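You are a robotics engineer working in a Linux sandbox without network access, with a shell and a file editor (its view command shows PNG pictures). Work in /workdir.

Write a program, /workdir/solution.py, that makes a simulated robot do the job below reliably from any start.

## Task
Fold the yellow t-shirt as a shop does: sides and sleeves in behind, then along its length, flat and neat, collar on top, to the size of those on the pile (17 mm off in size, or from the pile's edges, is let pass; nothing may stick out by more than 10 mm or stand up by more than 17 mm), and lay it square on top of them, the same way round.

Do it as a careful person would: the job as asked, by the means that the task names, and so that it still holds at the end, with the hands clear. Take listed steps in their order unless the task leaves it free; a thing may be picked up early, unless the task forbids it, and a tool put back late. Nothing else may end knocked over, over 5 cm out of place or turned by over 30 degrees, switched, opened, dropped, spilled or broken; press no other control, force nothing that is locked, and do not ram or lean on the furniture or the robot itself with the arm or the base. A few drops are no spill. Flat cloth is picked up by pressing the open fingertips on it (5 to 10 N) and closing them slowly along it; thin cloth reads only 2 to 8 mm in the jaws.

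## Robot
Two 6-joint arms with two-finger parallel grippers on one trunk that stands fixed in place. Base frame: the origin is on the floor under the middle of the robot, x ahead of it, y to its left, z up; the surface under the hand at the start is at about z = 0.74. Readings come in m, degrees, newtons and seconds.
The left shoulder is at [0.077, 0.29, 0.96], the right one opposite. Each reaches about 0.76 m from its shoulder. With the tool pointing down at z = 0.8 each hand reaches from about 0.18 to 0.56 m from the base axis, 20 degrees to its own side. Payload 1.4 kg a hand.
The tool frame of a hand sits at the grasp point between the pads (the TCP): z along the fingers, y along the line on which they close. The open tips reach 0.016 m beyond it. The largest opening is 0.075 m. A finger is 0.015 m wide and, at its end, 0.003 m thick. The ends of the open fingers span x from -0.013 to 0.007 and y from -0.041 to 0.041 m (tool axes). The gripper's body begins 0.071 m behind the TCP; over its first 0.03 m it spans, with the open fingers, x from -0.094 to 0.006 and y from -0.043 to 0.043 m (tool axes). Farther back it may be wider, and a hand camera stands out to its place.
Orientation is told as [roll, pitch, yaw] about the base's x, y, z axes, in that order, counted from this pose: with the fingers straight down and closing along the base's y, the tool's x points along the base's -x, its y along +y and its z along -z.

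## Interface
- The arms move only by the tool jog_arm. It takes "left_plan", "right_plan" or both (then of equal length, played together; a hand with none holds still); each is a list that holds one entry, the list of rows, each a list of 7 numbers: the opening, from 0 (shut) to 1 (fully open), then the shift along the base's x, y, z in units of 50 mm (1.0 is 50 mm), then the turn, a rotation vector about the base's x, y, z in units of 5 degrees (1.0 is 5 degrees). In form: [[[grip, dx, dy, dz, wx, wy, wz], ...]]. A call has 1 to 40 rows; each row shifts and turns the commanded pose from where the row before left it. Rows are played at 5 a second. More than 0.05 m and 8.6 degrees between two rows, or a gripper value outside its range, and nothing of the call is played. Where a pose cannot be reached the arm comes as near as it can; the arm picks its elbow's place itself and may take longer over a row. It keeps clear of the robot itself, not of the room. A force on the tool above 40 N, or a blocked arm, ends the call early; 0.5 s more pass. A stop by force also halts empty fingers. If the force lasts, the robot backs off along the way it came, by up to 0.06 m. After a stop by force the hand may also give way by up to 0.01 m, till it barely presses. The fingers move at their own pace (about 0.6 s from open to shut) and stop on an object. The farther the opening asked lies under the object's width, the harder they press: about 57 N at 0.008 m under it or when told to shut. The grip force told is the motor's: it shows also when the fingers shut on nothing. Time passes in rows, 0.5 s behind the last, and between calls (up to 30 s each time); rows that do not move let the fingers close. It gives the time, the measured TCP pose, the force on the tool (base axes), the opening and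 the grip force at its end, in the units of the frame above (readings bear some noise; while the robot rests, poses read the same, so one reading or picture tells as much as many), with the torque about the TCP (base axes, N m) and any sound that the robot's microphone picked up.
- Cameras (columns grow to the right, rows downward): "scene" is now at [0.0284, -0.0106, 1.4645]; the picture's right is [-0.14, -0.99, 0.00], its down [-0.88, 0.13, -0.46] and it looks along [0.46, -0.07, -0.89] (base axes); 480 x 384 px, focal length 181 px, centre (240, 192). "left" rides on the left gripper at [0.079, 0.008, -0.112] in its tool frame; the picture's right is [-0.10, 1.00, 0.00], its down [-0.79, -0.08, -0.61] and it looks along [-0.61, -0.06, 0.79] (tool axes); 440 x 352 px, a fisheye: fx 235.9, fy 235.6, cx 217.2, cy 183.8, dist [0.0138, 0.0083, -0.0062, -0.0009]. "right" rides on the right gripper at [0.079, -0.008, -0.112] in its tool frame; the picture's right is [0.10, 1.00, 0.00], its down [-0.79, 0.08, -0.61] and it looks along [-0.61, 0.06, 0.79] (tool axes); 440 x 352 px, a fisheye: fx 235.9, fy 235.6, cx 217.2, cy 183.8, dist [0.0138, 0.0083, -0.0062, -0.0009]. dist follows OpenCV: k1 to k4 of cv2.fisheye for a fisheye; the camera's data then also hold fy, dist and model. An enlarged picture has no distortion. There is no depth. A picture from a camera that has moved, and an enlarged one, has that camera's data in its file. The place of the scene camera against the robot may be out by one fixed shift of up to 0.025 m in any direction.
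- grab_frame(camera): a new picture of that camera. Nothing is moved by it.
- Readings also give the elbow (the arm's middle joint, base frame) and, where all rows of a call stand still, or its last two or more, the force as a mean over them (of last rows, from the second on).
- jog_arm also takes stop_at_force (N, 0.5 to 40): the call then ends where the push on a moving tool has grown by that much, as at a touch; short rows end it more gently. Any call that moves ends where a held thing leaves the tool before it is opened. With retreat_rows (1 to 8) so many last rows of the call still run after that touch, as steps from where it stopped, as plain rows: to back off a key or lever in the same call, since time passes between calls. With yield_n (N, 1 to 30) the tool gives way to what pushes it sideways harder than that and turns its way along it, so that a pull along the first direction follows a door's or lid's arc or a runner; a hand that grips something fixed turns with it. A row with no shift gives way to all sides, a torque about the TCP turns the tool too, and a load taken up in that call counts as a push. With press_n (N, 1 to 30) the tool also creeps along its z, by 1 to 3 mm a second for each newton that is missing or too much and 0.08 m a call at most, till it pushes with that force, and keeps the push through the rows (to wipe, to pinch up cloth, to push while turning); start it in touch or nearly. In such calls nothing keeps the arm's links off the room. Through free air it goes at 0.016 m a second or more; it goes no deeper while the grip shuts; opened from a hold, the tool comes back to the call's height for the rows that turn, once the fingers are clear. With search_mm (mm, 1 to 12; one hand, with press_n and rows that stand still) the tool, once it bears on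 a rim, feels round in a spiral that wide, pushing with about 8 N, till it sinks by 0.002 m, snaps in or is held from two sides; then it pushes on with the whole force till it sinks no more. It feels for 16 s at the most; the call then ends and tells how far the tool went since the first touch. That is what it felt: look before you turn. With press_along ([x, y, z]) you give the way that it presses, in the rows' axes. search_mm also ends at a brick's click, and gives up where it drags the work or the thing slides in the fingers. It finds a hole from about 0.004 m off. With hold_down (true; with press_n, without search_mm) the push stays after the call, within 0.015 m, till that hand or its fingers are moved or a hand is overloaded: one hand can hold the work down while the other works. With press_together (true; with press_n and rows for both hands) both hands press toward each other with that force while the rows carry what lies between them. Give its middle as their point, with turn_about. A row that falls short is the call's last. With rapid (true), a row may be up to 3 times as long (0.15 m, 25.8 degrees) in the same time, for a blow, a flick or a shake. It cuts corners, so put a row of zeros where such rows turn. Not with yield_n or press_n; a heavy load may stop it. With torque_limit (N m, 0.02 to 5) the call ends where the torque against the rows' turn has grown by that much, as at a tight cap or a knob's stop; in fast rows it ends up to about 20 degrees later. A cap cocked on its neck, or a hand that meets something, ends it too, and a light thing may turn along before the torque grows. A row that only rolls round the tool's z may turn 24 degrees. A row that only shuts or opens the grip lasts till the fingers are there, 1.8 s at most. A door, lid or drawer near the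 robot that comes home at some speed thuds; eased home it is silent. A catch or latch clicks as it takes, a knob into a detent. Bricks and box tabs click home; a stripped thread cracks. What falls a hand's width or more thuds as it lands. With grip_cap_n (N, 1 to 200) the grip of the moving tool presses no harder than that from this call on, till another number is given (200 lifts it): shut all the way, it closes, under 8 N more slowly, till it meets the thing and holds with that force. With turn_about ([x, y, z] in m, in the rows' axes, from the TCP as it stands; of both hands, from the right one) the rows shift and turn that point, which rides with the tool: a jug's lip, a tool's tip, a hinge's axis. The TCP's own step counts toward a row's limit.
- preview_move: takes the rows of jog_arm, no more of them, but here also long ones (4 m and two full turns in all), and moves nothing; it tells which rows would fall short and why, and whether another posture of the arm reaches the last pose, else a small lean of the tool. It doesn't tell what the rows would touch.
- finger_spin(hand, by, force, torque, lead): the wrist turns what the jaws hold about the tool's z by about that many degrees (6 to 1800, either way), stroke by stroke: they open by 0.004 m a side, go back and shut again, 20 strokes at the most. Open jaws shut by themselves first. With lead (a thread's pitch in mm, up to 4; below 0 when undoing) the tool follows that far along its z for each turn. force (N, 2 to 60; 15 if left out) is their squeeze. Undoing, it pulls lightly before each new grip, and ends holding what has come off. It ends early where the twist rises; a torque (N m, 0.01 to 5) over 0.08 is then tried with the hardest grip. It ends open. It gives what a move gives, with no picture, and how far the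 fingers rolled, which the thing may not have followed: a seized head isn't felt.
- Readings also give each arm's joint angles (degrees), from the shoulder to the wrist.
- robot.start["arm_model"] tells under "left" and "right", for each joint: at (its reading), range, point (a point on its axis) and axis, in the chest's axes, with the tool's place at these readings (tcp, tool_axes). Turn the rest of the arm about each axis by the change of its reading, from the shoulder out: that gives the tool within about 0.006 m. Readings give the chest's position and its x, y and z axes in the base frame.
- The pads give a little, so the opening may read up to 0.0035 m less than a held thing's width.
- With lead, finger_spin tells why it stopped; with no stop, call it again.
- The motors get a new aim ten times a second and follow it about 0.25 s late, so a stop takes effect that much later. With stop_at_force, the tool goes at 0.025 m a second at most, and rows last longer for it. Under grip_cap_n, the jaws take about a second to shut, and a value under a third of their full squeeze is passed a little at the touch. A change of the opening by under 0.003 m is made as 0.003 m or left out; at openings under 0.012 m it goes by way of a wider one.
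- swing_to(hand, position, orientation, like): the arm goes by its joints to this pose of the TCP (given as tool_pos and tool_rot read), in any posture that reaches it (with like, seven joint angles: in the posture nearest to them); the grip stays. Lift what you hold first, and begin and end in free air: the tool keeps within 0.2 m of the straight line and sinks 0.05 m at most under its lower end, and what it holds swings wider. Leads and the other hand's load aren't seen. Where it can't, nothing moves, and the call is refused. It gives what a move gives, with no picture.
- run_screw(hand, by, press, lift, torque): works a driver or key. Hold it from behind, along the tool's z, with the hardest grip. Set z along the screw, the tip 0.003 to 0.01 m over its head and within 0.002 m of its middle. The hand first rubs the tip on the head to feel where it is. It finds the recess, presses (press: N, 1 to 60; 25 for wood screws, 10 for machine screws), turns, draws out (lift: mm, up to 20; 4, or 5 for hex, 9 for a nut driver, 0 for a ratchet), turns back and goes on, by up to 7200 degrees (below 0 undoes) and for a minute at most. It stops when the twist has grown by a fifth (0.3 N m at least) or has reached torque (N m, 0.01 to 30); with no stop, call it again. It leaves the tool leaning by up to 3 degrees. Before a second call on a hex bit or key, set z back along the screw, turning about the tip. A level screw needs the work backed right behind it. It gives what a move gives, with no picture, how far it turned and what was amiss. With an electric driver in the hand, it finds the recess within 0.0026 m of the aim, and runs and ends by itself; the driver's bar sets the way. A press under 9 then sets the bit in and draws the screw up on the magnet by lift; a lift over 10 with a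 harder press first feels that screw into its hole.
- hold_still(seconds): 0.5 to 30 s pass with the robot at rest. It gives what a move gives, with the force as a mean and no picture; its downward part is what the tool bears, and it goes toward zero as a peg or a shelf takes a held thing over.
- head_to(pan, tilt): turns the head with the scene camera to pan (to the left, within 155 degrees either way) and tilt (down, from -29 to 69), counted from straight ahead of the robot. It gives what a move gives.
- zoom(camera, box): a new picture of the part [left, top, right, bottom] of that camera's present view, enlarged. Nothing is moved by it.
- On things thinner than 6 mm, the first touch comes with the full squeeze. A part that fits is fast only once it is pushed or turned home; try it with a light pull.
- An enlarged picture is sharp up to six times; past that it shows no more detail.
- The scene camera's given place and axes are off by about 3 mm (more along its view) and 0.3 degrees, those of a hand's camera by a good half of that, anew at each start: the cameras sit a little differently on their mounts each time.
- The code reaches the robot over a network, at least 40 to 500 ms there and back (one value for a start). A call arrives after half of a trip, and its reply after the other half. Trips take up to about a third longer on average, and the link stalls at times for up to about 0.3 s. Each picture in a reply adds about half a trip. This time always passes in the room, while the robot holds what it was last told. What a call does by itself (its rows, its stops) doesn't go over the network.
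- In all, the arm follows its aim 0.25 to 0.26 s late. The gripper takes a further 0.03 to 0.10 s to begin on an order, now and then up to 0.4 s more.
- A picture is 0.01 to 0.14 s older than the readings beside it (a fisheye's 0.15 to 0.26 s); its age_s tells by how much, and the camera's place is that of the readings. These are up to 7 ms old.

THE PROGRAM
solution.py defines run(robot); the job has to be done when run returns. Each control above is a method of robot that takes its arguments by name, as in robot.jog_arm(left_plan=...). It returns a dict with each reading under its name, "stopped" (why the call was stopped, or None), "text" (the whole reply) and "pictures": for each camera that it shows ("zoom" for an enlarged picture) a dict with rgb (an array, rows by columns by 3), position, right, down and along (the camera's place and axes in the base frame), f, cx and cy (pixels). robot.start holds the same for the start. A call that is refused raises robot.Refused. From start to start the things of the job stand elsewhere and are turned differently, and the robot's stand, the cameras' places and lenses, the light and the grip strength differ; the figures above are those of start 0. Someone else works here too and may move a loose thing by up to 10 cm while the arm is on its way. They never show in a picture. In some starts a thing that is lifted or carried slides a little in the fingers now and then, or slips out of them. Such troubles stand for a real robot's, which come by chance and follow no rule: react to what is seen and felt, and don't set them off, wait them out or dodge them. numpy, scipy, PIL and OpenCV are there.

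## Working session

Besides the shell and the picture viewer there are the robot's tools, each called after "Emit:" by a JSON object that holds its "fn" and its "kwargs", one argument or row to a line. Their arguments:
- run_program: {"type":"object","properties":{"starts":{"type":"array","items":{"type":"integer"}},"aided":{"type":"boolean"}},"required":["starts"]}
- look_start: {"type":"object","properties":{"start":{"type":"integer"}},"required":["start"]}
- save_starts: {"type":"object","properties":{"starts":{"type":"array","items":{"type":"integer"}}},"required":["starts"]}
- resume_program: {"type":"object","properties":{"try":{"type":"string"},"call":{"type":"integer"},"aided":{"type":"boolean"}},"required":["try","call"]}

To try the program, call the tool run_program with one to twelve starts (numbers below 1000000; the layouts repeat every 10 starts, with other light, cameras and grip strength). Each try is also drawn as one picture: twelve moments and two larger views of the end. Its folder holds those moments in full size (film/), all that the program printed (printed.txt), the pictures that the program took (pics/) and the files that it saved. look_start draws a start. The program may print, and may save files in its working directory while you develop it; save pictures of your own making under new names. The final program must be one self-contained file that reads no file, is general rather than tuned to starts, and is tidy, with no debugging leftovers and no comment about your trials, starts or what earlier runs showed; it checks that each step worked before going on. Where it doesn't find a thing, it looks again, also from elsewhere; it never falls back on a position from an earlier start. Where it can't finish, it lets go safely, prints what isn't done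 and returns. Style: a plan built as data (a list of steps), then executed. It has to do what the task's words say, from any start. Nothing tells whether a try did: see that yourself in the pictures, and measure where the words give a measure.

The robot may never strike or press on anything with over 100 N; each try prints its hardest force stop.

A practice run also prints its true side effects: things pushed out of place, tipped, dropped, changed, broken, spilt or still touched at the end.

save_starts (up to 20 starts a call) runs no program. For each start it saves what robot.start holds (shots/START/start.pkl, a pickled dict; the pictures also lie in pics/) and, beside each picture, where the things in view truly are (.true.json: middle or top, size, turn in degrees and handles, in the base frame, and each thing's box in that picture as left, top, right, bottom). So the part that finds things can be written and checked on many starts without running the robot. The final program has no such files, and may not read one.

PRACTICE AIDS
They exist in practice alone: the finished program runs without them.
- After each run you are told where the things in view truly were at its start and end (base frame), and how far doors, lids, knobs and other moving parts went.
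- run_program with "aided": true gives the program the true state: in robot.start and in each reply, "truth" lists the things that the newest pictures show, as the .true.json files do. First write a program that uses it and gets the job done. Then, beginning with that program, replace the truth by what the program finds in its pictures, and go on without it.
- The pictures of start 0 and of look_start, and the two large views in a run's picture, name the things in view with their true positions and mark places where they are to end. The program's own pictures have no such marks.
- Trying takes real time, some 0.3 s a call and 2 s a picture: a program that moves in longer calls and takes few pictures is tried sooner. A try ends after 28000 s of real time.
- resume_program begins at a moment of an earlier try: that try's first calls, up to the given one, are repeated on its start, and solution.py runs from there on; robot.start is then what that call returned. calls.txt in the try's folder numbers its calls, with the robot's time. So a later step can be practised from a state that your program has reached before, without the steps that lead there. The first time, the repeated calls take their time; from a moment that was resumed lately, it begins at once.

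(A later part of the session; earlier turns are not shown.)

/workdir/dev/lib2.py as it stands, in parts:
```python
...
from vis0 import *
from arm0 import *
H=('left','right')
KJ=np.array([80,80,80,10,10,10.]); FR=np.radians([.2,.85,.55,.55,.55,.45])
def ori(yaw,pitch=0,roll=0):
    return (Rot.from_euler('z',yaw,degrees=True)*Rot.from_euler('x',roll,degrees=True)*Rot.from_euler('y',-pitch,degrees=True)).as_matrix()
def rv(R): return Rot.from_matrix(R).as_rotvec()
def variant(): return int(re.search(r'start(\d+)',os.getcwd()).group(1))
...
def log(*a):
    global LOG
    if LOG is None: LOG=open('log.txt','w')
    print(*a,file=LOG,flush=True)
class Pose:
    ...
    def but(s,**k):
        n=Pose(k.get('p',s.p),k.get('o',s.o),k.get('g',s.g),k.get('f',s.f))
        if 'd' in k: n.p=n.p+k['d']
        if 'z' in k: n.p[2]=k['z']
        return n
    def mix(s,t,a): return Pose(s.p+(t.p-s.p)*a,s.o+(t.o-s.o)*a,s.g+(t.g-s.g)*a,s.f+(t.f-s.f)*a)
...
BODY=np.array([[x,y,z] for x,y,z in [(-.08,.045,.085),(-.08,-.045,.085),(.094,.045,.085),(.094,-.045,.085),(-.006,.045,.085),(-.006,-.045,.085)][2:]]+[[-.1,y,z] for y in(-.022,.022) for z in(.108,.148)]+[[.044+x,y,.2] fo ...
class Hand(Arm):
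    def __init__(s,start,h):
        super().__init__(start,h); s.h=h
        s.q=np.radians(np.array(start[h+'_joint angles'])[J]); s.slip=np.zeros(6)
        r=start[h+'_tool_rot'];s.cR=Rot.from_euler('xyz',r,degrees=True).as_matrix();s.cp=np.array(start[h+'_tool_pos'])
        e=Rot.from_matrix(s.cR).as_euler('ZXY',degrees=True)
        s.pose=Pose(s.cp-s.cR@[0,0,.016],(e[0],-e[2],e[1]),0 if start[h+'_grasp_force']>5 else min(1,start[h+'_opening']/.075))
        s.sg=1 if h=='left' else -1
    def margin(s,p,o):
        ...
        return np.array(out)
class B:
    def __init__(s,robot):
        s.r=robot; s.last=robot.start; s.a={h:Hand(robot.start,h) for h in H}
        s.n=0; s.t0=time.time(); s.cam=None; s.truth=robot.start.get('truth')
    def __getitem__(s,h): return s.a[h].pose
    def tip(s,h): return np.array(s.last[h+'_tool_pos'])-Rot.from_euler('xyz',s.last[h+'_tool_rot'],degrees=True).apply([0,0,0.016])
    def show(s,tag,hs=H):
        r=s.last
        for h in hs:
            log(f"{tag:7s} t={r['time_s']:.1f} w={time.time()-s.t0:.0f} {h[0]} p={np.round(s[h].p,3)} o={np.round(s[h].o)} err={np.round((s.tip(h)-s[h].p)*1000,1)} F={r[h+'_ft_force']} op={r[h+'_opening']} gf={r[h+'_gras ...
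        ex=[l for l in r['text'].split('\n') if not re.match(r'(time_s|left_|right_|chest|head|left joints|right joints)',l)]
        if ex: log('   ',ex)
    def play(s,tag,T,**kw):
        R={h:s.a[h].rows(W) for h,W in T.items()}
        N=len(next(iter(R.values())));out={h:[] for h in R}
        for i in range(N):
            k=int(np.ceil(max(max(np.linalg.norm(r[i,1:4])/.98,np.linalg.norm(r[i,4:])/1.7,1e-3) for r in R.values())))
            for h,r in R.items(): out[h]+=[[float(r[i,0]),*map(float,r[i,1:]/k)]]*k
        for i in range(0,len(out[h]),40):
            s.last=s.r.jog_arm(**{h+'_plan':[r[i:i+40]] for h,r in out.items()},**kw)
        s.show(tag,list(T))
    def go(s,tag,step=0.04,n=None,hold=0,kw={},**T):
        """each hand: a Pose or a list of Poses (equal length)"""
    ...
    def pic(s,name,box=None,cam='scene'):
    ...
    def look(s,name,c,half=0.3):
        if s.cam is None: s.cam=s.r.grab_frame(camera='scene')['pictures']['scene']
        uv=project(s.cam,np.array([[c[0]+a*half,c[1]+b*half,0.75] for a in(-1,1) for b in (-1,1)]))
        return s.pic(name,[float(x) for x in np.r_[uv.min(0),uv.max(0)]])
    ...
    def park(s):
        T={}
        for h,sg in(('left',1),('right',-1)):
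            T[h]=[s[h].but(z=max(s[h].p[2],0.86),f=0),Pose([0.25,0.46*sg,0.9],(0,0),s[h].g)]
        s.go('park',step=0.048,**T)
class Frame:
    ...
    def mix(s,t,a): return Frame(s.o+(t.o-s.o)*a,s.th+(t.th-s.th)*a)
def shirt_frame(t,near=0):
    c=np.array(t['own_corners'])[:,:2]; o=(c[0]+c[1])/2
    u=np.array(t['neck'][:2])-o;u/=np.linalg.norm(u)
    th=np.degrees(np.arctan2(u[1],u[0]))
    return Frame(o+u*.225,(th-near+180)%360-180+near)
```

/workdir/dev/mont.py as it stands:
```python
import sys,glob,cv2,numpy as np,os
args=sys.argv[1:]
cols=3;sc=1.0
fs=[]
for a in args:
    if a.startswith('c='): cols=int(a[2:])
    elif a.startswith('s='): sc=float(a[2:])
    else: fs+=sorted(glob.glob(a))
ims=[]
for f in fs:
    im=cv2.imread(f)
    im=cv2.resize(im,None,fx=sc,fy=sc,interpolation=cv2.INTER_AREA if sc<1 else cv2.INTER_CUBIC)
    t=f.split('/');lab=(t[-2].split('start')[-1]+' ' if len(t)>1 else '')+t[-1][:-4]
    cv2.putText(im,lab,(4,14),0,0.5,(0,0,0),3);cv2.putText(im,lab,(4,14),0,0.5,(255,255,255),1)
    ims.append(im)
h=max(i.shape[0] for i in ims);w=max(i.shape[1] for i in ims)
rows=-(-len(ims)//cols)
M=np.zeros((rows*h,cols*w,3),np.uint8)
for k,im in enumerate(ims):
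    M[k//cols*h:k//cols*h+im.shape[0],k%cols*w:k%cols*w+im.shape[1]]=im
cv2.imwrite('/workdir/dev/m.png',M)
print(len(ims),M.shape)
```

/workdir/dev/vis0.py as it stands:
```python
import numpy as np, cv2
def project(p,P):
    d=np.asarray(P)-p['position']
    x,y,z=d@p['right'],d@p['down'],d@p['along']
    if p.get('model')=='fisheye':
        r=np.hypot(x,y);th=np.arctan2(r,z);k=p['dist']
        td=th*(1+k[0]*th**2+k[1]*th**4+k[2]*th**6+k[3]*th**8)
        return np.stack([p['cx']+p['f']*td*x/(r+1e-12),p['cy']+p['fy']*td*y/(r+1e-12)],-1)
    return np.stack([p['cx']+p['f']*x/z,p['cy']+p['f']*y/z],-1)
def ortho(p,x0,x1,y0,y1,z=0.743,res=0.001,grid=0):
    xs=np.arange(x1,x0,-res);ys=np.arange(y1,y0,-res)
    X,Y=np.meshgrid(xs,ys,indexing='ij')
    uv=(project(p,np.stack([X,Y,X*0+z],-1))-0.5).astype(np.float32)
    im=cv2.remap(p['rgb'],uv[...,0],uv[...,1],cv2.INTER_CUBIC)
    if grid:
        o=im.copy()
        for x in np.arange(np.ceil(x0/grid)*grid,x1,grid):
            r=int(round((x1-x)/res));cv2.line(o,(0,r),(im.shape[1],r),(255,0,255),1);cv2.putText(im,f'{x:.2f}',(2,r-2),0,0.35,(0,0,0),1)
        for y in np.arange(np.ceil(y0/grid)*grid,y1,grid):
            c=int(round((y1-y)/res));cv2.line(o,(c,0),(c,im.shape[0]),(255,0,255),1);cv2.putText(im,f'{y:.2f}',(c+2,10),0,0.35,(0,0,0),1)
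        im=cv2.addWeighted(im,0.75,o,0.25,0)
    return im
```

Emit:
{"fn": "run_program", "kwargs": {
  "starts": [4,14,24,34,44,54,1,11,21,37,43,56],
  "aided": true
}}

```text
start 4: the program ran to its end; ended at 18 s after 9 calls; force stops 0; side effects: none; picture: runs/007_start4/film.png
truly, at the start (base frame, m): yellow t-shirt middle [0.497, 0.01, 0.742], its own corners (two of the hem, then the upper outer ends) [[0.29, -0.186, 0.742], [0.245, 0.144, 0.742], [0.577, 0.275, 0.743], [0.645, -0.225, 0.743]], the middle of its top edge [0.698, 0.037, 0.742], 100% lying open; folded green t-shirt middle [0.469, -0.4, 0.78], turned -98.0 degrees; folded blue t-shirt middle [0.479, -0.404, 0.759], turned -100.0 degrees
truly, at the end (base frame, m): yellow t-shirt middle [0.445, 0.073, 0.742], its own corners (two of the hem, then the upper outer ends) [[0.255, 0.281, 0.742], [0.583, 0.319, 0.742], [0.707, -0.001, 0.742], [0.209, -0.074, 0.742]], the middle of its top edge [0.471, -0.124, 0.742], 100% lying open; folded green t-shirt middle [0.469, -0.4, 0.78], turned -98.0 degrees; folded blue t-shirt middle [0.479, -0.404, 0.759], turned -100.0 degrees; linen board middle [0.475, -0.396, 0.744], turned -99.0 degrees
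0 [0.44638913 0.07667325] -83.00807465333222 0.748 1.0

start 14: the program ran to its end; ended at 17 s after 9 calls; force stops 0; side effects: none; picture: runs/007_start14/film.png
truly, at the start (base frame, m): yellow t-shirt middle [0.497, 0.01, 0.742], its own corners (two of the hem, then the upper outer ends) [[0.29, -0.186, 0.742], [0.245, 0.144, 0.742], [0.577, 0.275, 0.743], [0.645, -0.225, 0.743]], the middle of its top edge [0.698, 0.037, 0.742], 100% lying open; folded green t-shirt middle [0.469, -0.4, 0.78], turned -98.0 degrees; folded blue t-shirt middle [0.479, -0.404, 0.759], turned -100.0 degrees; linen board middle [0.475, -0.396, 0.744], turned -99.0 degrees
truly, at the end (base frame, m): yellow t-shirt middle [0.445, 0.077, 0.742], its own corners (two of the hem, then the upper outer ends) [[0.256, 0.284, 0.742], [0.584, 0.319, 0.742], [0.708, 0.006, 0.742], [0.211, -0.072, 0.742]], the middle of its top edge [0.472, -0.119, 0.742], 100% lying open; folded green t-shirt middle [0.469, -0.4, 0.78], turned -98.0 degrees; folded blue t-shirt middle [0.479, -0.404, 0.759], turned -100.0 degrees; linen board middle [0.475, -0.396, 0.744], turned -99.0 degrees
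1 [0.44761368 0.07820091] -82.95046106874047 0.747 1.0

start 24: the program ran to its end; ended at 21 s after 9 calls; force stops 0; side effects: none; picture: runs/007_start24/film.png
truly, at the start (base frame, m): yellow t-shirt middle [0.497, 0.01, 0.742], its own corners (two of the hem, then the upper outer ends) [[0.29, -0.186, 0.742], [0.245, 0.144, 0.742], [0.577, 0.275, 0.743], [0.645, -0.225, 0.743]], the middle of its top edge [0.698, 0.037, 0.742], 100% lying open; folded green t-shirt middle [0.469, -0.4, 0.78], turned -98.0 degrees; folded blue t-shirt middle [0.479, -0.404, 0.759], turned -100.0 degrees; linen board middle [0.475, -0.396, 0.744], turned -99.0 degrees
truly, at the end (base frame, m): yellow t-shirt middle [0.444, 0.072, 0.742], its own corners (two of the hem, then the upper outer ends) [[0.261, 0.287, 0.742], [0.59, 0.314, 0.742], [0.703, -0.013, 0.742], [0.202, -0.066, 0.742]], the middle of its top edge [0.462, -0.127, 0.742], 100% lying open; folded green t-shirt middle [0.469, -0.4, 0.78], turned -98.0 degrees; folded blue t-shirt middle [0.479, -0.404, 0.759], turned -100.0 degrees; linen board middle [0.475, -0.396, 0.744], turned -99.0 degrees
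2 [0.44464089 0.07631564] -85.1199149033683 0.748 1.0

start 34: the program ran to its end; ended at 15 s after 9 calls; force stops 1, the hardest at 48 N; side effects: shirt is still touched; picture: runs/007_start34/film.png
truly, at the start (base frame, m): yellow t-shirt middle [0.497, 0.01, 0.742], its own corners (two of the hem, then the upper outer ends) [[0.29, -0.186, 0.742], [0.245, 0.144, 0.742], [0.577, 0.275, 0.743], [0.645, -0.225, 0.743]], the middle of its top edge [0.698, 0.037, 0.742], 100% lying open; folded green t-shirt middle [0.469, -0.4, 0.78], turned -98.0 degrees; folded blue t-shirt middle [0.479, -0.404, 0.759], turned -100.0 degrees; linen board middle [0.475, -0.396, 0.744], turned -99.0 degrees
truly, at the end (base frame, m): yellow t-shirt middle [0.442, 0.072, 0.742], its own corners (two of the hem, then the upper outer ends) [[0.252, 0.28, 0.742], [0.57, 0.322, 0.742], [0.706, -0.006, 0.742], [0.208, -0.073, 0.742]], the middle of its top edge [0.468, -0.128, 0.742], 100% lying open; folded green t-shirt middle [0.469, -0.4, 0.78], turned -98.0 degrees; folded blue t-shirt middle [0.479, -0.404, 0.759], turned -100.0 degrees; linen board middle [0.475, -0.396, 0.744], turned -99.0 degrees
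3 [0.44039005 0.0779942 ] -82.36599312495918 0.747 1.0

start 44: the program ran to its end; ended at 16 s after 9 calls; force stops 1, the hardest at 40 N; side effects: shirt is still touched; picture: runs/007_start44/film.png
truly, at the start (base frame, m): yellow t-shirt middle [0.497, 0.01, 0.742], its own corners (two of the hem, then the upper outer ends) [[0.29, -0.186, 0.742], [0.245, 0.144, 0.742], [0.577, 0.275, 0.743], [0.645, -0.225, 0.743]], the middle of its top edge [0.698, 0.037, 0.742], 100% lying open; folded green t-shirt middle [0.469, -0.4, 0.78], turned -98.0 degrees; folded blue t-shirt middle [0.479, -0.404, 0.759], turned -100.0 degrees; linen board middle [0.475, -0.396, 0.744], turned -99.0 degrees
truly, at the end (base frame, m): yellow t-shirt middle [0.445, 0.074, 0.742], its own corners (two of the hem, then the upper outer ends) [[0.257, 0.285, 0.742], [0.584, 0.321, 0.742], [0.707, -0.006, 0.742], [0.208, -0.07, 0.742]], the middle of its top edge [0.469, -0.124, 0.742], 100% lying open; folded green t-shirt middle [0.469, -0.4, 0.78], turned -98.0 degrees; folded blue t-shirt middle [0.479, -0.404, 0.759], turned -100.0 degrees; linen board middle [0.475, -0.396, 0.744], turned -99.0 degrees
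4 [0.44589293 0.07943748] -83.5199370414219 0.747 1.0

start 54: the program ran to its end; ended at 17 s after 9 calls; force stops 0; side effects: none; picture: runs/007_start54/film.png
truly, at the start (base frame, m): yellow t-shirt middle [0.497, 0.01, 0.742], its own corners (two of the hem, then the upper outer ends) [[0.29, -0.186, 0.742], [0.245, 0.144, 0.742], [0.577, 0.275, 0.743], [0.645, -0.225, 0.743]], the middle of its top edge [0.698, 0.037, 0.742], 100% lying open; folded green t-shirt middle [0.469, -0.4, 0.78], turned -98.0 degrees; folded blue t-shirt middle [0.479, -0.404, 0.759], turned -100.0 degrees; linen board middle [0.475, -0.396, 0.744], turned -99.0 degrees
truly, at the end (base frame, m): yellow t-shirt middle [0.444, 0.077, 0.742], its own corners (two of the hem, then the upper outer ends) [[0.25, 0.281, 0.742], [0.579, 0.321, 0.742], [0.707, 0.009, 0.742], [0.211, -0.075, 0.742]], the middle of its top edge [0.473, -0.119, 0.742], 100% lying open; folded green t-shirt middle [0.469, -0.4, 0.78], turned -98.0 degrees; folded blue t-shirt middle [0.479, -0.404, 0.759], turned -100.0 degrees; linen board middle [0.475, -0.396, 0.744], turned -99.0 degrees
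5 [0.44553964 0.07815131] -82.0705323718372 0.748 1.0

start 1: the program ran to its end; ended at 14 s after 9 calls; force stops 1, the hardest at 40 N; side effects: shirt is still touched; picture: runs/007_start1/film.png
truly, at the start (base frame, m): yellow t-shirt middle [0.525, 0.045, 0.742], its own corners (two of the hem, then the upper outer ends) [[0.255, -0.048, 0.742], [0.35, 0.271, 0.742], [0.707, 0.255, 0.743], [0.563, -0.229, 0.743]], the middle of its top edge [0.719, -0.012, 0.742], 100% lying open; folded green t-shirt middle [0.436, -0.368, 0.78], turned -77.0 degrees; folded blue t-shirt middle [0.447, -0.356, 0.759], turned -79.0 degrees; linen board middle [0.44, -0.363, 0.744], turned -78.0 degrees
truly, at the end (base frame, m): yellow t-shirt middle [0.461, 0.063, 0.742], its own corners (two of the hem, then the upper outer ends) [[0.26, 0.258, 0.742], [0.584, 0.315, 0.742], [0.728, 0.0, 0.742], [0.234, -0.087, 0.742]], the middle of its top edge [0.497, -0.133, 0.742], 100% lying open; folded green t-shirt middle [0.436, -0.368, 0.78], turned -77.0 degrees; folded blue t-shirt middle [0.447, -0.356, 0.759], turned -79.0 degrees; linen board middle [0.44, -0.363, 0.744], turned -78.0 degrees
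0 [0.46159858 0.06501196] -79.86351088343962 0.751 1.0

start 11: the program ran to its end; ended at 15 s after 9 calls; force stops 3, the hardest at 40 N; side effects: shirt is still touched; picture: runs/007_start11/film.png
truly, at the start (base frame, m): yellow t-shirt middle [0.525, 0.045, 0.742], its own corners (two of the hem, then the upper outer ends) [[0.255, -0.048, 0.742], [0.35, 0.271, 0.742], [0.707, 0.255, 0.743], [0.563, -0.229, 0.743]], the middle of its top edge [0.719, -0.012, 0.742], 100% lying open; folded green t-shirt middle [0.436, -0.368, 0.78], turned -77.0 degrees; folded blue t-shirt middle [0.447, -0.356, 0.759], turned -79.0 degrees; linen board middle [0.44, -0.363, 0.744], turned -78.0 degrees
truly, at the end (base frame, m): yellow t-shirt middle [0.524, 0.044, 0.742], its own corners (two of the hem, then the upper outer ends) [[0.255, -0.049, 0.742], [0.351, 0.269, 0.741], [0.707, 0.25, 0.742], [0.561, -0.228, 0.742]], the middle of its top edge [0.717, -0.016, 0.742], 100% lying open; folded blue t-shirt middle [0.447, -0.356, 0.759], turned -79.0 degrees; linen board middle [0.44, -0.363, 0.744], turned -78.0 degrees; folded green t-shirt middle [0.436, -0.368, 0.78], turned -77.0 degrees
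1 [0.51825162 0.04448864] -16.927513064147035 0.748 1.0

start 21: the program ran to its end; ended at 16 s after 9 calls; force stops 4, the hardest at 40 N; side effects: shirt is still touched; picture: runs/007_start21/film.png
truly, at the start (base frame, m): yellow t-shirt middle [0.525, 0.045, 0.742], its own corners (two of the hem, then the upper outer ends) [[0.255, -0.048, 0.742], [0.35, 0.271, 0.742], [0.707, 0.255, 0.743], [0.563, -0.229, 0.743]], the middle of its top edge [0.719, -0.012, 0.742], 100% lying open; folded green t-shirt middle [0.436, -0.368, 0.78], turned -77.0 degrees; folded blue t-shirt middle [0.447, -0.356, 0.759], turned -79.0 degrees; linen board middle [0.44, -0.363, 0.744], turned -78.0 degrees
truly, at the end (base frame, m): yellow t-shirt middle [0.524, 0.039, 0.742], its own corners (two of the hem, then the upper outer ends) [[0.263, -0.057, 0.742], [0.352, 0.264, 0.742], [0.709, 0.243, 0.741], [0.545, -0.227, 0.744]], the middle of its top edge [0.713, -0.023, 0.742], 100% lying open; folded blue t-shirt middle [0.447, -0.356, 0.759], turned -79.0 degrees; linen board middle [0.44, -0.363, 0.744], turned -78.0 degrees; folded green t-shirt middle [0.436, -0.368, 0.78], turned -77.0 degrees
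2 [0.52229096 0.0364937 ] -17.325861556120145 0.754 1.0

start 37: the program ran to its end; ended at 15 s after 9 calls; force stops 0; side effects: none; picture: runs/007_start37/film.png
truly, at the start (base frame, m): yellow t-shirt middle [0.481, 0.055, 0.742], its own corners (two of the hem, then the upper outer ends) [[0.239, -0.095, 0.742], [0.262, 0.237, 0.742], [0.613, 0.298, 0.743], [0.578, -0.205, 0.743]], the middle of its top edge [0.683, 0.041, 0.742], 100% lying open; folded green t-shirt middle [0.473, -0.439, 0.78], turned -120.0 degrees; folded blue t-shirt middle [0.482, -0.436, 0.759], turned -122.0 degrees; linen board middle [0.48, -0.438, 0.744], turned -121.0 degrees
truly, at the end (base frame, m): yellow t-shirt middle [0.439, 0.083, 0.742], its own corners (two of the hem, then the upper outer ends) [[0.261, 0.302, 0.742], [0.592, 0.316, 0.742], [0.697, -0.006, 0.742], [0.196, -0.052, 0.742]], the middle of its top edge [0.454, -0.116, 0.742], 100% lying open; folded green t-shirt middle [0.473, -0.439, 0.78], turned -120.0 degrees; folded blue t-shirt middle [0.482, -0.436, 0.759], turned -122.0 degrees; linen board middle [0.48, -0.438, 0.744], turned -121.0 degrees
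3 [0.44102844 0.08446955] -86.29778714680059 0.749 1.0

start 43: the program ran to its end; ended at 16 s after 9 calls; force stops 0; side effects: none; picture: runs/007_start43/film.png
truly, at the start (base frame, m): yellow t-shirt middle [0.497, 0.124, 0.742], its own corners (two of the hem, then the upper outer ends) [[0.274, -0.055, 0.742], [0.257, 0.278, 0.742], [0.599, 0.381, 0.743], [0.625, -0.123, 0.743]], the middle of its top edge [0.7, 0.134, 0.742], 100% lying open; folded green t-shirt middle [0.451, -0.359, 0.78], turned -102.0 degrees; folded blue t-shirt middle [0.46, -0.36, 0.759], turned -105.0 degrees; linen board middle [0.457, -0.355, 0.744], turned -104.0 degrees
truly, at the end (base frame, m): yellow t-shirt middle [0.447, 0.072, 0.742], its own corners (two of the hem, then the upper outer ends) [[0.268, 0.293, 0.742], [0.6, 0.309, 0.742], [0.706, -0.02, 0.742], [0.203, -0.06, 0.742]], the middle of its top edge [0.461, -0.127, 0.742], 100% lying open; folded green t-shirt middle [0.451, -0.359, 0.78], turned -102.0 degrees; folded blue t-shirt middle [0.46, -0.36, 0.759], turned -105.0 degrees; linen board middle [0.457, -0.355, 0.744], turned -104.0 degrees
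4 [0.44816577 0.07644637] -86.390329902502 0.747 1.0

start 56: the program ran to its end; ended at 19 s after 9 calls; force stops 1, the hardest at 40 N; side effects: none; picture: runs/007_start56/film.png
truly, at the start (base frame, m): yellow t-shirt middle [0.473, 0.041, 0.742], its own corners (two of the hem, then the upper outer ends) [[0.267, -0.157, 0.742], [0.22, 0.173, 0.742], [0.551, 0.307, 0.743], [0.622, -0.193, 0.743]], the middle of its top edge [0.674, 0.069, 0.742], 100% lying open; folded green t-shirt middle [0.513, -0.392, 0.78], turned -93.0 degrees; folded blue t-shirt middle [0.523, -0.392, 0.759], turned -96.0 degrees; linen board middle [0.518, -0.388, 0.744], turned -94.0 degrees
truly, at the end (base frame, m): yellow t-shirt middle [0.444, 0.079, 0.742], its own corners (two of the hem, then the upper outer ends) [[0.27, 0.3, 0.742], [0.598, 0.313, 0.742], [0.7, -0.013, 0.742], [0.198, -0.05, 0.742]], the middle of its top edge [0.455, -0.12, 0.742], 100% lying open; folded green t-shirt middle [0.513, -0.392, 0.78], turned -93.0 degrees; folded blue t-shirt middle [0.523, -0.392, 0.759], turned -96.0 degrees; linen board middle [0.518, -0.388, 0.744], turned -94.0 degrees
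5 [0.44506514 0.08177225] -87.18114786652116 0.749 1.0
```

```bash
cd /workdir; cat runs/007_start4/log.txt; grep -l -E "NOLEAN|IKFAIL|reach|STOP" runs/007*/log.txt; python3 dev/mont.py "runs/007*/02*.png" c=4 s=0.85
```

```text
above   t=4.8 w=15 l p=[0.343 0.09  0.76 ] o=[30.  0.  0.] err=[-0.9  0.5 -3.2] F=[-1.9, 0.7, 3.4] op=0.0 gf=41.6
above   t=4.8 w=15 r p=[ 0.58 -0.09  0.76] o=[55. 20.  0.] err=[ -3.9  -1.6 -11.3] F=[-14.9, -4.8, 0.5] op=0.0 gf=44.4
down    t=6.3 w=60 l p=[0.343 0.09  0.743] o=[30.  0.  0.] err=[-0.7  1.2  0.1] F=[1.3, 0.5, 7.9] op=0.0 gf=42.7
down    t=6.3 w=60 r p=[ 0.58  -0.09   0.743] o=[55. 20.  0.] err=[-1.2 -0.5  2.8] F=[-0.3, 0.2, 8.5] op=0.0 gf=44.3
turn    t=11.6 w=189 l p=[0.54  0.215 0.743] o=[-60.   0.   0.] err=[-5.4  2.3 -2.1] F=[-13.8, 5.2, 4.2] op=0.0 gf=42.9
turn    t=11.6 w=189 r p=[0.33  0.005 0.743] o=[-35.   0.   0.] err=[4.1 0.3 2.1] F=[4.7, 4.2, 2.0] op=0.0 gf=44.5
   truth turned {'centre': [0.445, 0.074, 0.742], 'top_z': 0.748, 'own_corners': [[0.253, 0.281, 0.742], [0.581, 0.32, 0.742], [0.708, 0.003, 0.742], [0.21, -0.076, 0.742]], 'lies_open': 1.0, 'neck': [0.472, -0.123, 0.742]}
up      t=13.8 w=239 l p=[0.54  0.215 0.8  ] o=[-60.   0.   0.] err=[ 1.   1.2 -1.2] F=[-9.5, 2.3, -2.4] op=0.0 gf=42.3
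up      t=13.8 w=239 r p=[0.33  0.005 0.8  ] o=[-35.   0.   0.] err=[0.9 1.1 1. ] F=[-0.8, -1.7, -3.2] op=0.0 gf=44.2
IKFAIL left [0.54  0.215 0.86 ] [-60.   0.   0.] 0.20187331576309353
park    t=17.2 w=245 l p=[0.25 0.46 0.9 ] o=[0. 0. 0.] err=[-2.6  3.1  1.8] F=[5.9, 2.3, 0.1] op=0.0 gf=42.3
park    t=17.2 w=245 r p=[ 0.25 -0.46  0.9 ] o=[0. 0. 0.] err=[-0.5  0.3 -4. ] F=[-5.2, 4.6, -1.8] op=0.0 gf=44.2
   truth done {'centre': [0.445, 0.073, 0.742], 'top_z': 0.748, 'own_corners': [[0.255, 0.281, 0.742], [0.583, 0.319, 0.742], [0.707, -0.001, 0.742], [0.209, -0.074, 0.742]], 'lies_open': 1.0, 'neck': [0.471, -0.124, 0.742]}
runs/007_start1/log.txt
runs/007_start11/log.txt
runs/007_start14/log.txt
runs/007_start21/log.txt
runs/007_start24/log.txt
runs/007_start34/log.txt
runs/007_start37/log.txt
runs/007_start4/log.txt
runs/007_start43/log.txt
runs/007_start44/log.txt
runs/007_start54/log.txt
runs/007_start56/log.txt
12 (978, 1632, 3)
```

View /workdir/dev/m.png

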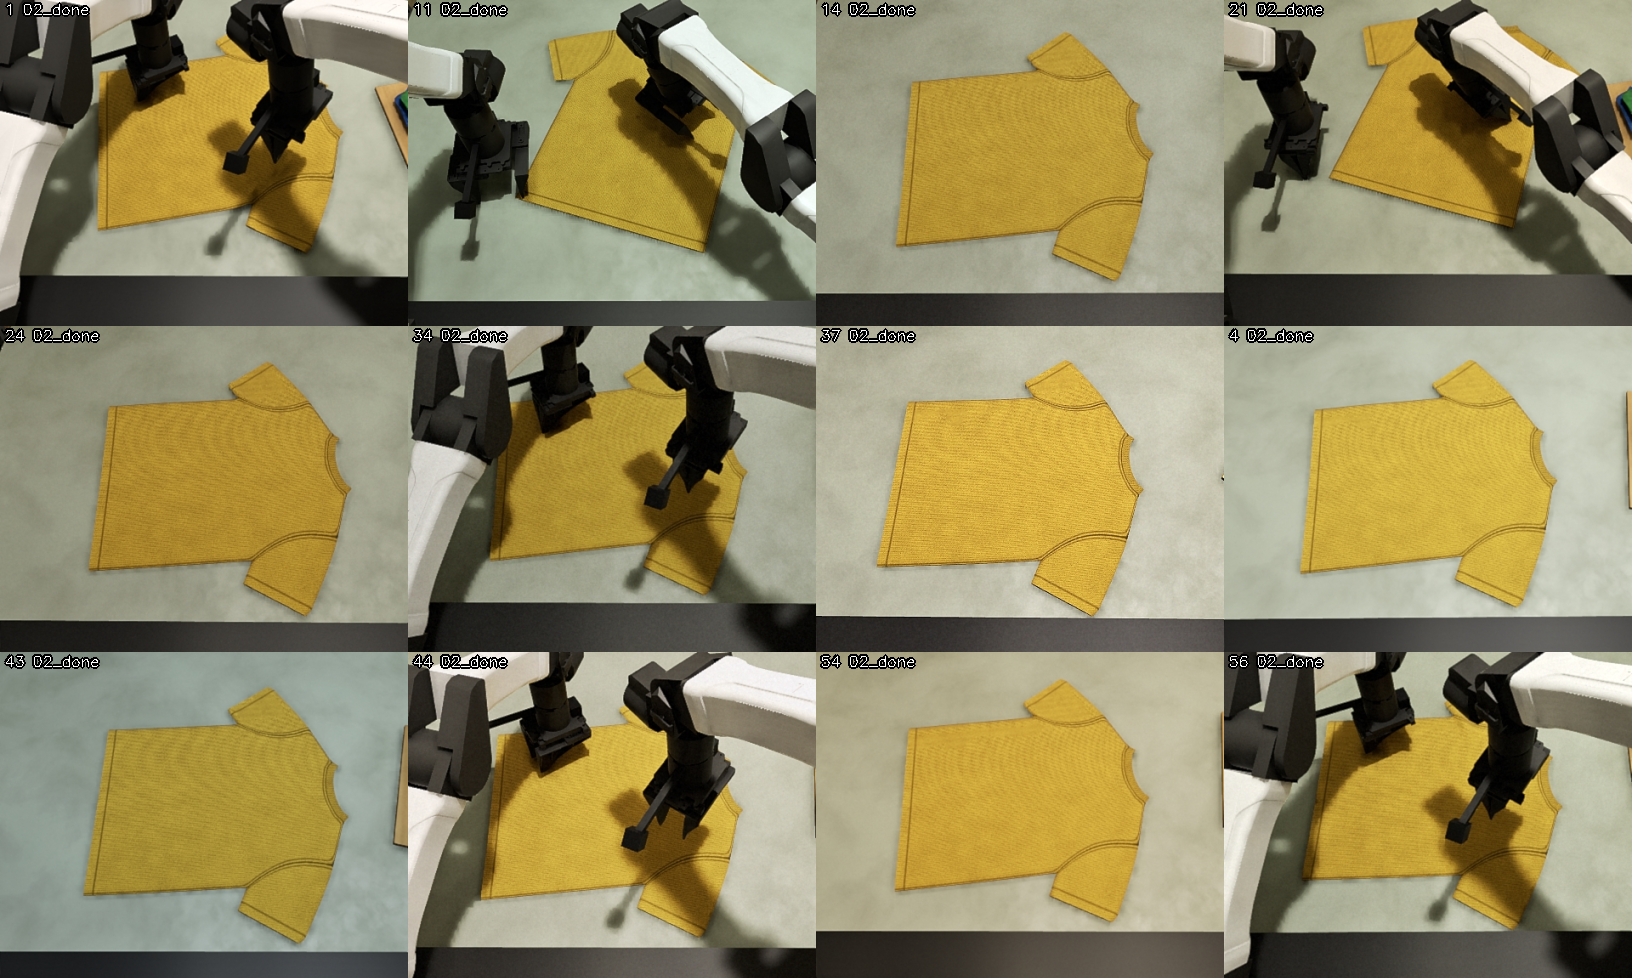

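```bash
cd /workdir; for i in 11 34 56; do echo == $i; grep -v truth runs/007_start$i/log.txt | cut -c1-230 | head -14; done; grep -h "^turn .* l " runs/007*/log.txt | cut -c1-25 | paste - <(grep -h "^down .* l " runs/007*/log.txt | cut -c1-25)
```

```text
== 11
IKFAIL right [ 0.55885074 -0.07924668  0.82      ] [55. 15.  0.] 0.04926982170771384
IKFAIL right [ 0.55885074 -0.07924668  0.79      ] [55. 15.  0.] 0.02642386790146225
IKFAIL right [ 0.55885074 -0.07924668  0.76      ] [55. 15.  0.] 0.26163810009126054
above   t=4.0 w=6 l p=[0.417 0.182 0.76 ] o=[30.  0.  0.] err=[-1.2 -0.9 59. ] F=[-10.1, 1.6, 0.1] op=0.0689 gf=0.1
above   t=4.0 w=6 r p=[ 0.559 -0.079  0.76 ] o=[55. 15.  0.] err=[-2.5 -0.1 65. ] F=[-6.7, -2.3, 1.5] op=0.0689 gf=0.1
    ["right hand out of reach, approached as far as the arm can: row 8 (row 8: the arm can't take that pose from this posture; short by 0.006 m and 1.0 degrees)"]
IKFAIL right [ 0.55885074 -0.07924668  0.7515    ] [55. 15.  0.] 0.3207991368710246
IKFAIL right [ 0.55885074 -0.07924668  0.743     ] [55. 15.  0.] 0.653838159629099
IKFAIL right [ 0.55885074 -0.07924668  0.743     ] [55. 15.  0.] 0.653838221460068
IKFAIL right [ 0.55885074 -0.07924668  0.743     ] [55. 15.  0.] 0.6538382214075363
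down    t=5.8 w=23 l p=[0.417 0.182 0.743] o=[30.  0.  0.] err=[ 4.4 -2.7 69.2] F=[1.3, -0.8, -0.5] op=0.0689 gf=0.1 STOP=stopped in row 3 (right hand): the force on the tool passed its limit at 40 N (the readings are from after t
down    t=5.8 w=23 r p=[ 0.559 -0.079  0.743] o=[55. 15.  0.] err=[-51.6 -20.9  11.1] F=[3.9, 0.0, -3.2] op=0.0689 gf=0.0 STOP=stopped in row 3 (right hand): the force on the tool passed its limit at 40 N (the readings are from af
    ['stops so far: 1, the hardest at 40 N', 'stopped in row 3 (right hand): the force on the tool passed its limit at 40 N (the readings are from after the stop); the commanded pose is now the measured one']
IKFAIL right [ 0.54411154 -0.0695598   0.743     ] [53.82038962 13.57142857  0.        ] 0.6302526240318982
== 34
above   t=4.2 w=7 l p=[0.343 0.09  0.76 ] o=[30.  0.  0.] err=[ 0.7 -2.3 -2.3] F=[-2.3, 0.6, 2.9] op=0.0 gf=40.5
above   t=4.2 w=7 r p=[ 0.58 -0.09  0.76] o=[55. 20.  0.] err=[ 0.5 -1.  -4.8] F=[13.9, 5.0, -1.6] op=0.0 gf=44.5
down    t=5.7 w=53 l p=[0.343 0.09  0.743] o=[30.  0.  0.] err=[-1.2 -1.1  0.6] F=[-0.4, 1.5, 6.0] op=0.0 gf=40.4
down    t=5.7 w=53 r p=[ 0.58  -0.09   0.743] o=[55. 20.  0.] err=[-1.  -1.5  3. ] F=[9.0, 2.5, 6.2] op=0.0 gf=44.1
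turn    t=10.0 w=145 l p=[0.54  0.215 0.743] o=[-60.   0.   0.] err=[-4.3 -2.2 -2.2] F=[-14.7, 3.5, 2.8] op=0.0 gf=40.4
turn    t=10.0 w=145 r p=[0.33  0.005 0.743] o=[-35.   0.   0.] err=[3.2 0.  2.2] F=[6.1, 2.5, 1.8] op=0.0 gf=44.4
up      t=11.4 w=169 l p=[0.54  0.215 0.8  ] o=[-60.   0.   0.] err=[ 1.3 -3.9 -5.8] F=[-1.0, 1.1, -3.0] op=0.0 gf=41.0
up      t=11.4 w=169 r p=[0.33  0.005 0.8  ] o=[-35.   0.   0.] err=[ 0.5 -0.9  0. ] F=[-0.1, 0.0, -3.5] op=0.0 gf=44.4
IKFAIL left [0.54  0.215 0.86 ] [-60.   0.   0.] 0.05865667001197244
IKFAIL left [0.511  0.2395 0.864 ] [-54.   0.   0.] 0.47894584978410737
IKFAIL left [0.482 0.264 0.868] [-48.   0.   0.] 0.48317727694073315
IKFAIL left [0.453  0.2885 0.872 ] [-42.   0.   0.] 0.4863394320418672
IKFAIL left [0.424 0.313 0.876] [-36.   0.   0.] 0.4882429713046341
IKFAIL left [0.395  0.3375 0.88  ] [-30.   0.   0.] 0.48837838259252087
== 56
above   t=5.0 w=6 l p=[0.319 0.12  0.76 ] o=[30.  0.  0.] err=[-2.   0.5  0.5] F=[0.6, 0.3, 3.1] op=0.0 gf=36.6
above   t=5.0 w=6 r p=[ 0.556 -0.059  0.76 ] o=[55. 20.  0.] err=[2.1 0.8 0.2] F=[9.2, 4.7, 0.5] op=0.0 gf=36.5
down    t=6.8 w=26 l p=[0.319 0.12  0.743] o=[30.  0.  0.] err=[-2.6  1.2 -0.8] F=[0.5, 0.9, 7.9] op=0.0 gf=36.9
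down    t=6.8 w=26 r p=[ 0.556 -0.059  0.743] o=[55. 20.  0.] err=[-0.6 -0.7 -0.7] F=[9.2, 4.2, 8.4] op=0.0 gf=37.2
turn    t=12.1 w=145 l p=[0.54  0.215 0.743] o=[-60.   0.   0.] err=[-6.4  2.2 -1.4] F=[4.3, -0.8, 5.2] op=0.0 gf=36.9
turn    t=12.1 w=145 r p=[0.33  0.005 0.743] o=[-35.   0.   0.] err=[ 8.  -0.3  0.8] F=[6.0, 2.2, 4.7] op=0.0 gf=36.8
up      t=15.2 w=245 l p=[0.54  0.215 0.8  ] o=[-60.   0.   0.] err=[ 1.6 -0.2  0.5] F=[17.8, -3.4, -0.4] op=0.0 gf=37.0
up      t=15.2 w=245 r p=[0.33  0.005 0.8  ] o=[-35.   0.   0.] err=[-0.1 -1.7 -1. ] F=[-3.8, -3.1, -2.1] op=0.0 gf=36.7
IKFAIL left [0.54  0.215 0.86 ] [-60.   0.   0.] 0.0587095239583688
IKFAIL left [0.511  0.2395 0.864 ] [-54.   0.   0.] 0.4791423864367787
IKFAIL left [0.482 0.264 0.868] [-48.   0.   0.] 0.4833701587838228
IKFAIL left [0.453  0.2885 0.872 ] [-42.   0.   0.] 0.48652632899475884
IKFAIL left [0.424 0.313 0.876] [-36.   0.   0.] 0.4884229901974828
IKFAIL left [0.395  0.3375 0.88  ] [-30.   0.   0.] 0.48855176985118015
turn    t=10.3 w=136 l p=	down    t=5.5 w=35 l p=[0
turn    t=9.0 w=32 l p=[0	down    t=5.8 w=23 l p=[0
turn    t=11.6 w=185 l p=	down    t=6.3 w=62 l p=[0
turn    t=10.3 w=118 l p=	down    t=6.7 w=67 l p=[0
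turn    t=12.9 w=191 l p=	down    t=7.2 w=55 l p=[0
turn    t=10.0 w=145 l p=	down    t=5.7 w=53 l p=[0
turn    t=9.8 w=108 l p=[	down    t=5.7 w=24 l p=[0
turn    t=11.6 w=189 l p=	down    t=6.3 w=60 l p=[0
turn    t=10.4 w=139 l p=	down    t=6.3 w=44 l p=[0
turn    t=11.0 w=139 l p=	down    t=6.3 w=35 l p=[0
turn    t=11.1 w=159 l p=	down    t=6.0 w=46 l p=[0
turn    t=12.1 w=145 l p=	down    t=6.8 w=26 l p=[0
```

```bash
cd /workdir
cat > dev/arm1.py <<'E'
import numpy as np
from scipy.spatial.transform import Rotation as Rot
UPPER=0.264; FORE=np.hypot(.245,.06); BEND=np.arctan2(.06,.245); WRIST=.074; HAND=np.array([.044,0,.1824])
def Rx(t): c,s=np.cos(t),np.sin(t); return np.array([[1,0,0],[0,c,-s],[0,s,c]])
def Ry(t): c,s=np.cos(t),np.sin(t); return np.array([[c,0,s],[0,1,0],[-s,0,c]])
def Rz(t): c,s=np.cos(t),np.sin(t); return np.array([[c,-s,0],[s,c,0],[0,0,1]])
def fk(sg,q):
    """q: azimuth, shoulder, elbow, wrist pitch, wrist roll, spin (all right-handed, zero: upper arm up, forearm level, tool down)"""
    A=Rz(q[0]);P0=np.array([.06,.3*sg,.96]);P1=P0+A@[.02,0,0]
    B=A@Ry(q[1]);P2=P1+B@[0,0,UPPER]
    C=B@Ry(q[2]);P3=P2+C@[.245,0,.06]
    D=C@Ry(q[3]);P4=P3-D@[0,0,WRIST]
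    E=D@Rx(q[4]);R=E@Rz(q[5]);p=P4-R@HAND
    X=np.array([[0,0,1],A[:,1],A[:,1],A[:,1],D[:,0],E[:,2]]);P=np.array([P0,P1,P2,P3,P4,P4])
    return p,R,np.cross(X,p-P).T,P
def ik(sg,p,R):
    W=p+R@HAND-[.06,.3*sg,.96]
    az=np.arctan2(W[1],W[0]);M=Rz(-az)@R
    pitch=np.arctan2(M[0,2],M[2,2]);roll=-np.arcsin(M[1,2]);spin=np.arctan2(M[1,0],M[1,1])
    r=np.hypot(W[0],W[1])-.02+WRIST*np.sin(pitch);z=W[2]+WRIST*np.cos(pitch)
    d=np.hypot(r,z)
    c=(d*d-UPPER**2-FORE**2)/(2*UPPER*FORE);k=np.arccos(np.clip(c,-1,1))
    sh=np.arctan2(r,z)-np.arctan2(FORE*np.sin(k),UPPER+FORE*np.cos(k))
    el=k-np.pi/2+BEND
    return np.array([az,sh,el,pitch-sh-el,roll,spin]),d
def lean(sg,p,R,reach=.506,wmax=np.radians(83)):
    """smallest outward lean that brings the pose within comfortable reach"""
    az=np.arctan2(p[1]-.3*sg,p[0]-.06)
    def at(a): return Rz(az)@Ry(-a)@Rz(-az)@R
    def ok(a):
        q,d=ik(sg,p,at(a));return d<=reach and q[3]<=wmax
    if ok(0): return R,0.
    lo,hi=0.,None
    for a in np.radians(np.arange(5,76,5)):
        if ok(a): hi=a;break
        lo=a
    if hi is None: raise ValueError(f'out of reach {p}')
    for i in range(10):
        m=(lo+hi)/2
        lo,hi=(lo,m) if ok(m) else (m,hi)
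    return at(hi),np.degrees(hi)
if __name__=='__main__':
    import pickle,glob
    L=pickle.load(open('/workdir/runs/006_start0/log.pkl','rb'))
    for tag,T,r in L[::9]:
        for h,sg in(('left',1),('right',-1)):
            R=Rot.from_euler('xyz',r[h+'_tool_rot'],degrees=True).as_matrix();p=np.array(r[h+'_tool_pos'])-R@[0,0,.016]
            q,d=ik(sg,p,R);p2,R2,_,_=fk(sg,q)
            print(h,np.round(np.degrees(q),1),r[h+'_joint angles'],round(d,3),np.abs(p2-p).max()<1e-9,np.abs(R2-R).max()<1e-9)
E
python3 dev/arm1.py | head -12
python3 - <<'E'
s=open('/workdir/dev/lib2.py').read()
a=s.index('class Hand(Arm)');b=s.index('class B:')
s=s[:a]+'''class Hand:
    def __init__(s,start,h):
        s.h=h; s.sg=1 if h=='left' else -1; s.sync(start)
    def sync(s,r):
        h=s.h
        s.cR=Rot.from_euler('xyz',r[h+'_tool_rot'],degrees=True).as_matrix();s.cp=np.array(r[h+'_tool_pos'])
        e=Rot.from_matrix(s.cR).as_euler('ZXY',degrees=True)
        s.pose=Pose(s.cp-s.cR@[0,0,.016],(e[0],-e[2],e[1]),0 if r[h+'_grasp_force']>5 else min(1,r[h+'_opening']/.075))
        s.q=ik(s.sg,s.pose.p,s.cR)[0]; s.slip=np.zeros(6)
    def margin(s,p,o):
        R=ori(*o); q,d=ik(s.sg,p,R)
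        P=BODY@R.T+p
        c=min(np.maximum(P[:,0]-.185,P[:,2]-.865).min(),P[:,2].min()-.762)
        return min((.506-d)*1000,83-abs(np.degrees(q[3])),114-abs(np.degrees(q[5])),c*1000)
    def rows(s,W):
        out=[];s.leaned=0
        for w in W:
            R,a=lean(s.sg,w.p,w.R);s.leaned=max(s.leaned,a)
            q,d=ik(s.sg,w.p,R)
            s.slip=np.clip(s.slip+(q-s.q)/np.radians(.4),-1,1); s.q=q
            Jm=fk(s.sg,q)[2]
            F=np.array([0,0,-w.f]) if np.isscalar(w.f) else w.f
            qc=q+FR*s.slip+Jm.T@F/KJ
            p,R,_,_=fk(s.sg,qc);p=p+R@[0,0,.016]
            out.append(np.r_[np.clip(w.g,0,1),(p-s.cp)/.05,np.degrees(rv(R@s.cR.T))/5]);s.cp,s.cR=p,R
        s.pose=W[-1]
        return np.array(out)
'''+s[b:]
s=s.replace('from arm0 import *','from arm1 import *')
s=s.replace("        s.show(tag,list(T))\n","            if s.last['stopped']: break\n        s.show(tag,list(T))\n        if s.last['stopped'] and 'now the measured' in s.last['text']:\n            for h in T: s.a[h].sync(s.last)\n")
s=s.replace("o={np.round(s[h].o)}","o={np.round(s[h].o)} ln={s.a[h].leaned:.0f}")
s+='''
def slide(b,F,keys,G,yaw0,f=3,step=.03,z=.743,over=True):
    keys=[F]+keys
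    def at(Fr,h): return Pose(Fr(*G[h],z),(yaw0[h]+Fr.th-F.th,0),0,f)
    b.go('above',**{h:[at(F,h).but(z=z+.06,f=0),at(F,h).but(z=z+.025,f=0)] for h in G})
    W={h:[at(F,h).but(f=0,z=z+.012),at(F,h).but(f=0),at(F,h)] for h in G}
    for A,C in zip(keys,keys[1:]):
        N=int(np.ceil(max(np.linalg.norm(A(*G[h])-C(*G[h])) for h in G)/step))
        for a in np.arange(1,N+1)/N:
            for h in G: W[h].append(at(A.mix(C,a),h))
    for h in G: e=W[h][-1];W[h]+=[e,e.but(f=0),e.but(f=0,z=z+.02),e.but(f=0,z=z+.06)]
    b.play('slide',W)
def pinch(b,G,op=.045,f=5,z=.742,n=6,fixed=1.0):
    """G: hand -> (inner finger xy, direction of the outer finger in degrees, yaw)"""
    A={};C={}
    for h,(xy,ang,yaw) in G.items():
        d=np.array([np.cos(np.radians(ang)),np.sin(np.radians(ang))])
        p=np.r_[xy+d*op/2,z];o=(yaw,b.lean(h,p,yaw))
        A[h]=Pose(p,o,op/.075,f);C[h]=Pose(np.r_[xy+d*(op/2-fixed*(op/2-.002)),z],o,0,f)
    b.go('above',**{h:[A[h].but(z=z+.06,f=0),A[h].but(z=z+.025,f=0)] for h in G})
    b.go('pinch',n=[2,2,n],hold=1,**{h:[A[h].but(f=0),A[h],C[h]] for h in G})
'''
open('/workdir/dev/lib2.py','w').write(s)
E
cat > solution.py <<'E'
import sys; sys.path.insert(0,'/workdir/dev')
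from lib2 import *
def run(robot):
    V=variant()//10%10
    b=B(robot)
    robot.head_to(pan=0,tilt=58)
    F=shirt_frame([t for t in robot.start['truth'] if 'yellow' in t['name']][0])
    slide(b,F,[Frame([.45,.12],-40),Frame([.47,.05],-94)],{'left':(.09,.1),'right':(.3,-.11)},{'left':30,'right':55},step=.04)
    b.look('turned',[.45,.08],.3)
    F=shirt_frame(b.shirt)
    sl,sang,roll,hgt=[((.332,.205),20,0,.7),((.332,.205),0,35,.7),((.365,.16),0,0,.7),((.31,.2),25,20,1.0)][V]
    G={'left':(.025,-.135),'right':(sl[0],-sl[1])}
    pinch(b,{'left':(F(*G['left']),F.th-90,F.th),'right':(F(*G['right']),F.th-90-sang,F.th+180-sang)})
    b.pic('pl',cam='left');b.pic('pr',cam='right')
    N=12;T={}
    for h in H:
        u,v=G[h];d=-v-.098;W=[]
        for a in np.arange(1,N+1)/N:
            an=a*np.pi;o=b[h].o+[(2*sang*a*(V==3) if h=='right' else 0),0,roll*a*(1 if h=='left' else -1)]
            W.append(Pose(F(u,-.098-d*np.cos(an),.745+.008*a+hgt*d*np.sin(an)),o))
        T[h]=W
    b.play('fold1',{h:T[h][:6] for h in H})
    b.look('mid',[.45,.08],.3)
    b.play('fold2',{h:T[h][6:] for h in H})
    b.pic('el',cam='left');b.pic('er',cam='right')
    b.go('open',n=[2,3],**{h:[b[h].but(g=.3),b[h].but(g=.3,d=[0.02,0,.06])] for h in H})
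    b.park()
    b.look('done',[.45,.08],.3)
E
```

```text
left [ 32.4   6.9  22.  -28.1   0.7 -32.2] [-32.4, 6.8, 0.0, 112.1, 61.8, 90.7, -32.2] 0.338 True True
right [-37.7  11.5  11.4 -23.1  -0.9  37.4] [-37.6, 11.5, 0.0, 101.5, 66.9, 90.9, -37.3] 0.372 True True
left [-18.1  42.1 -25.  -38.8   6.9  16.6] [18.0, 42.1, 0.0, 64.9, 51.2, 96.8, 16.6] 0.466 True True
right [-37.7  11.5  11.2 -23.2  -0.9  37.4] [-37.7, 11.6, 0.0, 101.2, 66.8, 90.9, -37.4] 0.373 True True
left [ 32.    5.9  17.5 -24.1  -0.3 -31.7] [-32.0, 5.9, 0.0, 107.5, 66.0, 89.7, -31.7] 0.353 True True
right [ 17.   18.1   7.8 -26.    0.4 -16.9] [17.0, 18.1, 0.0, 97.8, 63.9, 89.6, 16.8] 0.384 True True
left [ 32.    5.9  17.3 -24.   -0.3 -31.7] [-32.0, 6.0, 0.0, 107.3, 66.0, 89.7, -31.7] 0.354 True True
right [ 23.8  47.7 -26.6 -44.7  -9.4 -21.4] [23.8, 47.6, 0.0, 63.5, 45.2, 99.4, 21.4] 0.468 True True
left [ 20.9  28.3  26.9 -55.8  -0.5 -21.1] [-20.8, 28.3, 0.0, 116.8, 34.2, 89.6, -21.0] 0.321 True True
right [-33.2   7.1  18.2 -25.9  -0.2  31.3] [-33.2, 7.1, 0.0, 108.3, 64.1, 90.2, -31.3] 0.351 True True
left [ 17.5  62.6 -56.   -7.3  -0.1 -17.7] [-17.6, 62.7, 0.0, 33.7, 82.9, 89.8, -17.7] 0.508 True True
right [-33.2   7.1  18.1 -25.9  -0.2  31.3] [-33.2, 7.1, 0.0, 108.1, 64.1, 90.2, -31.3] 0.351 True True
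```

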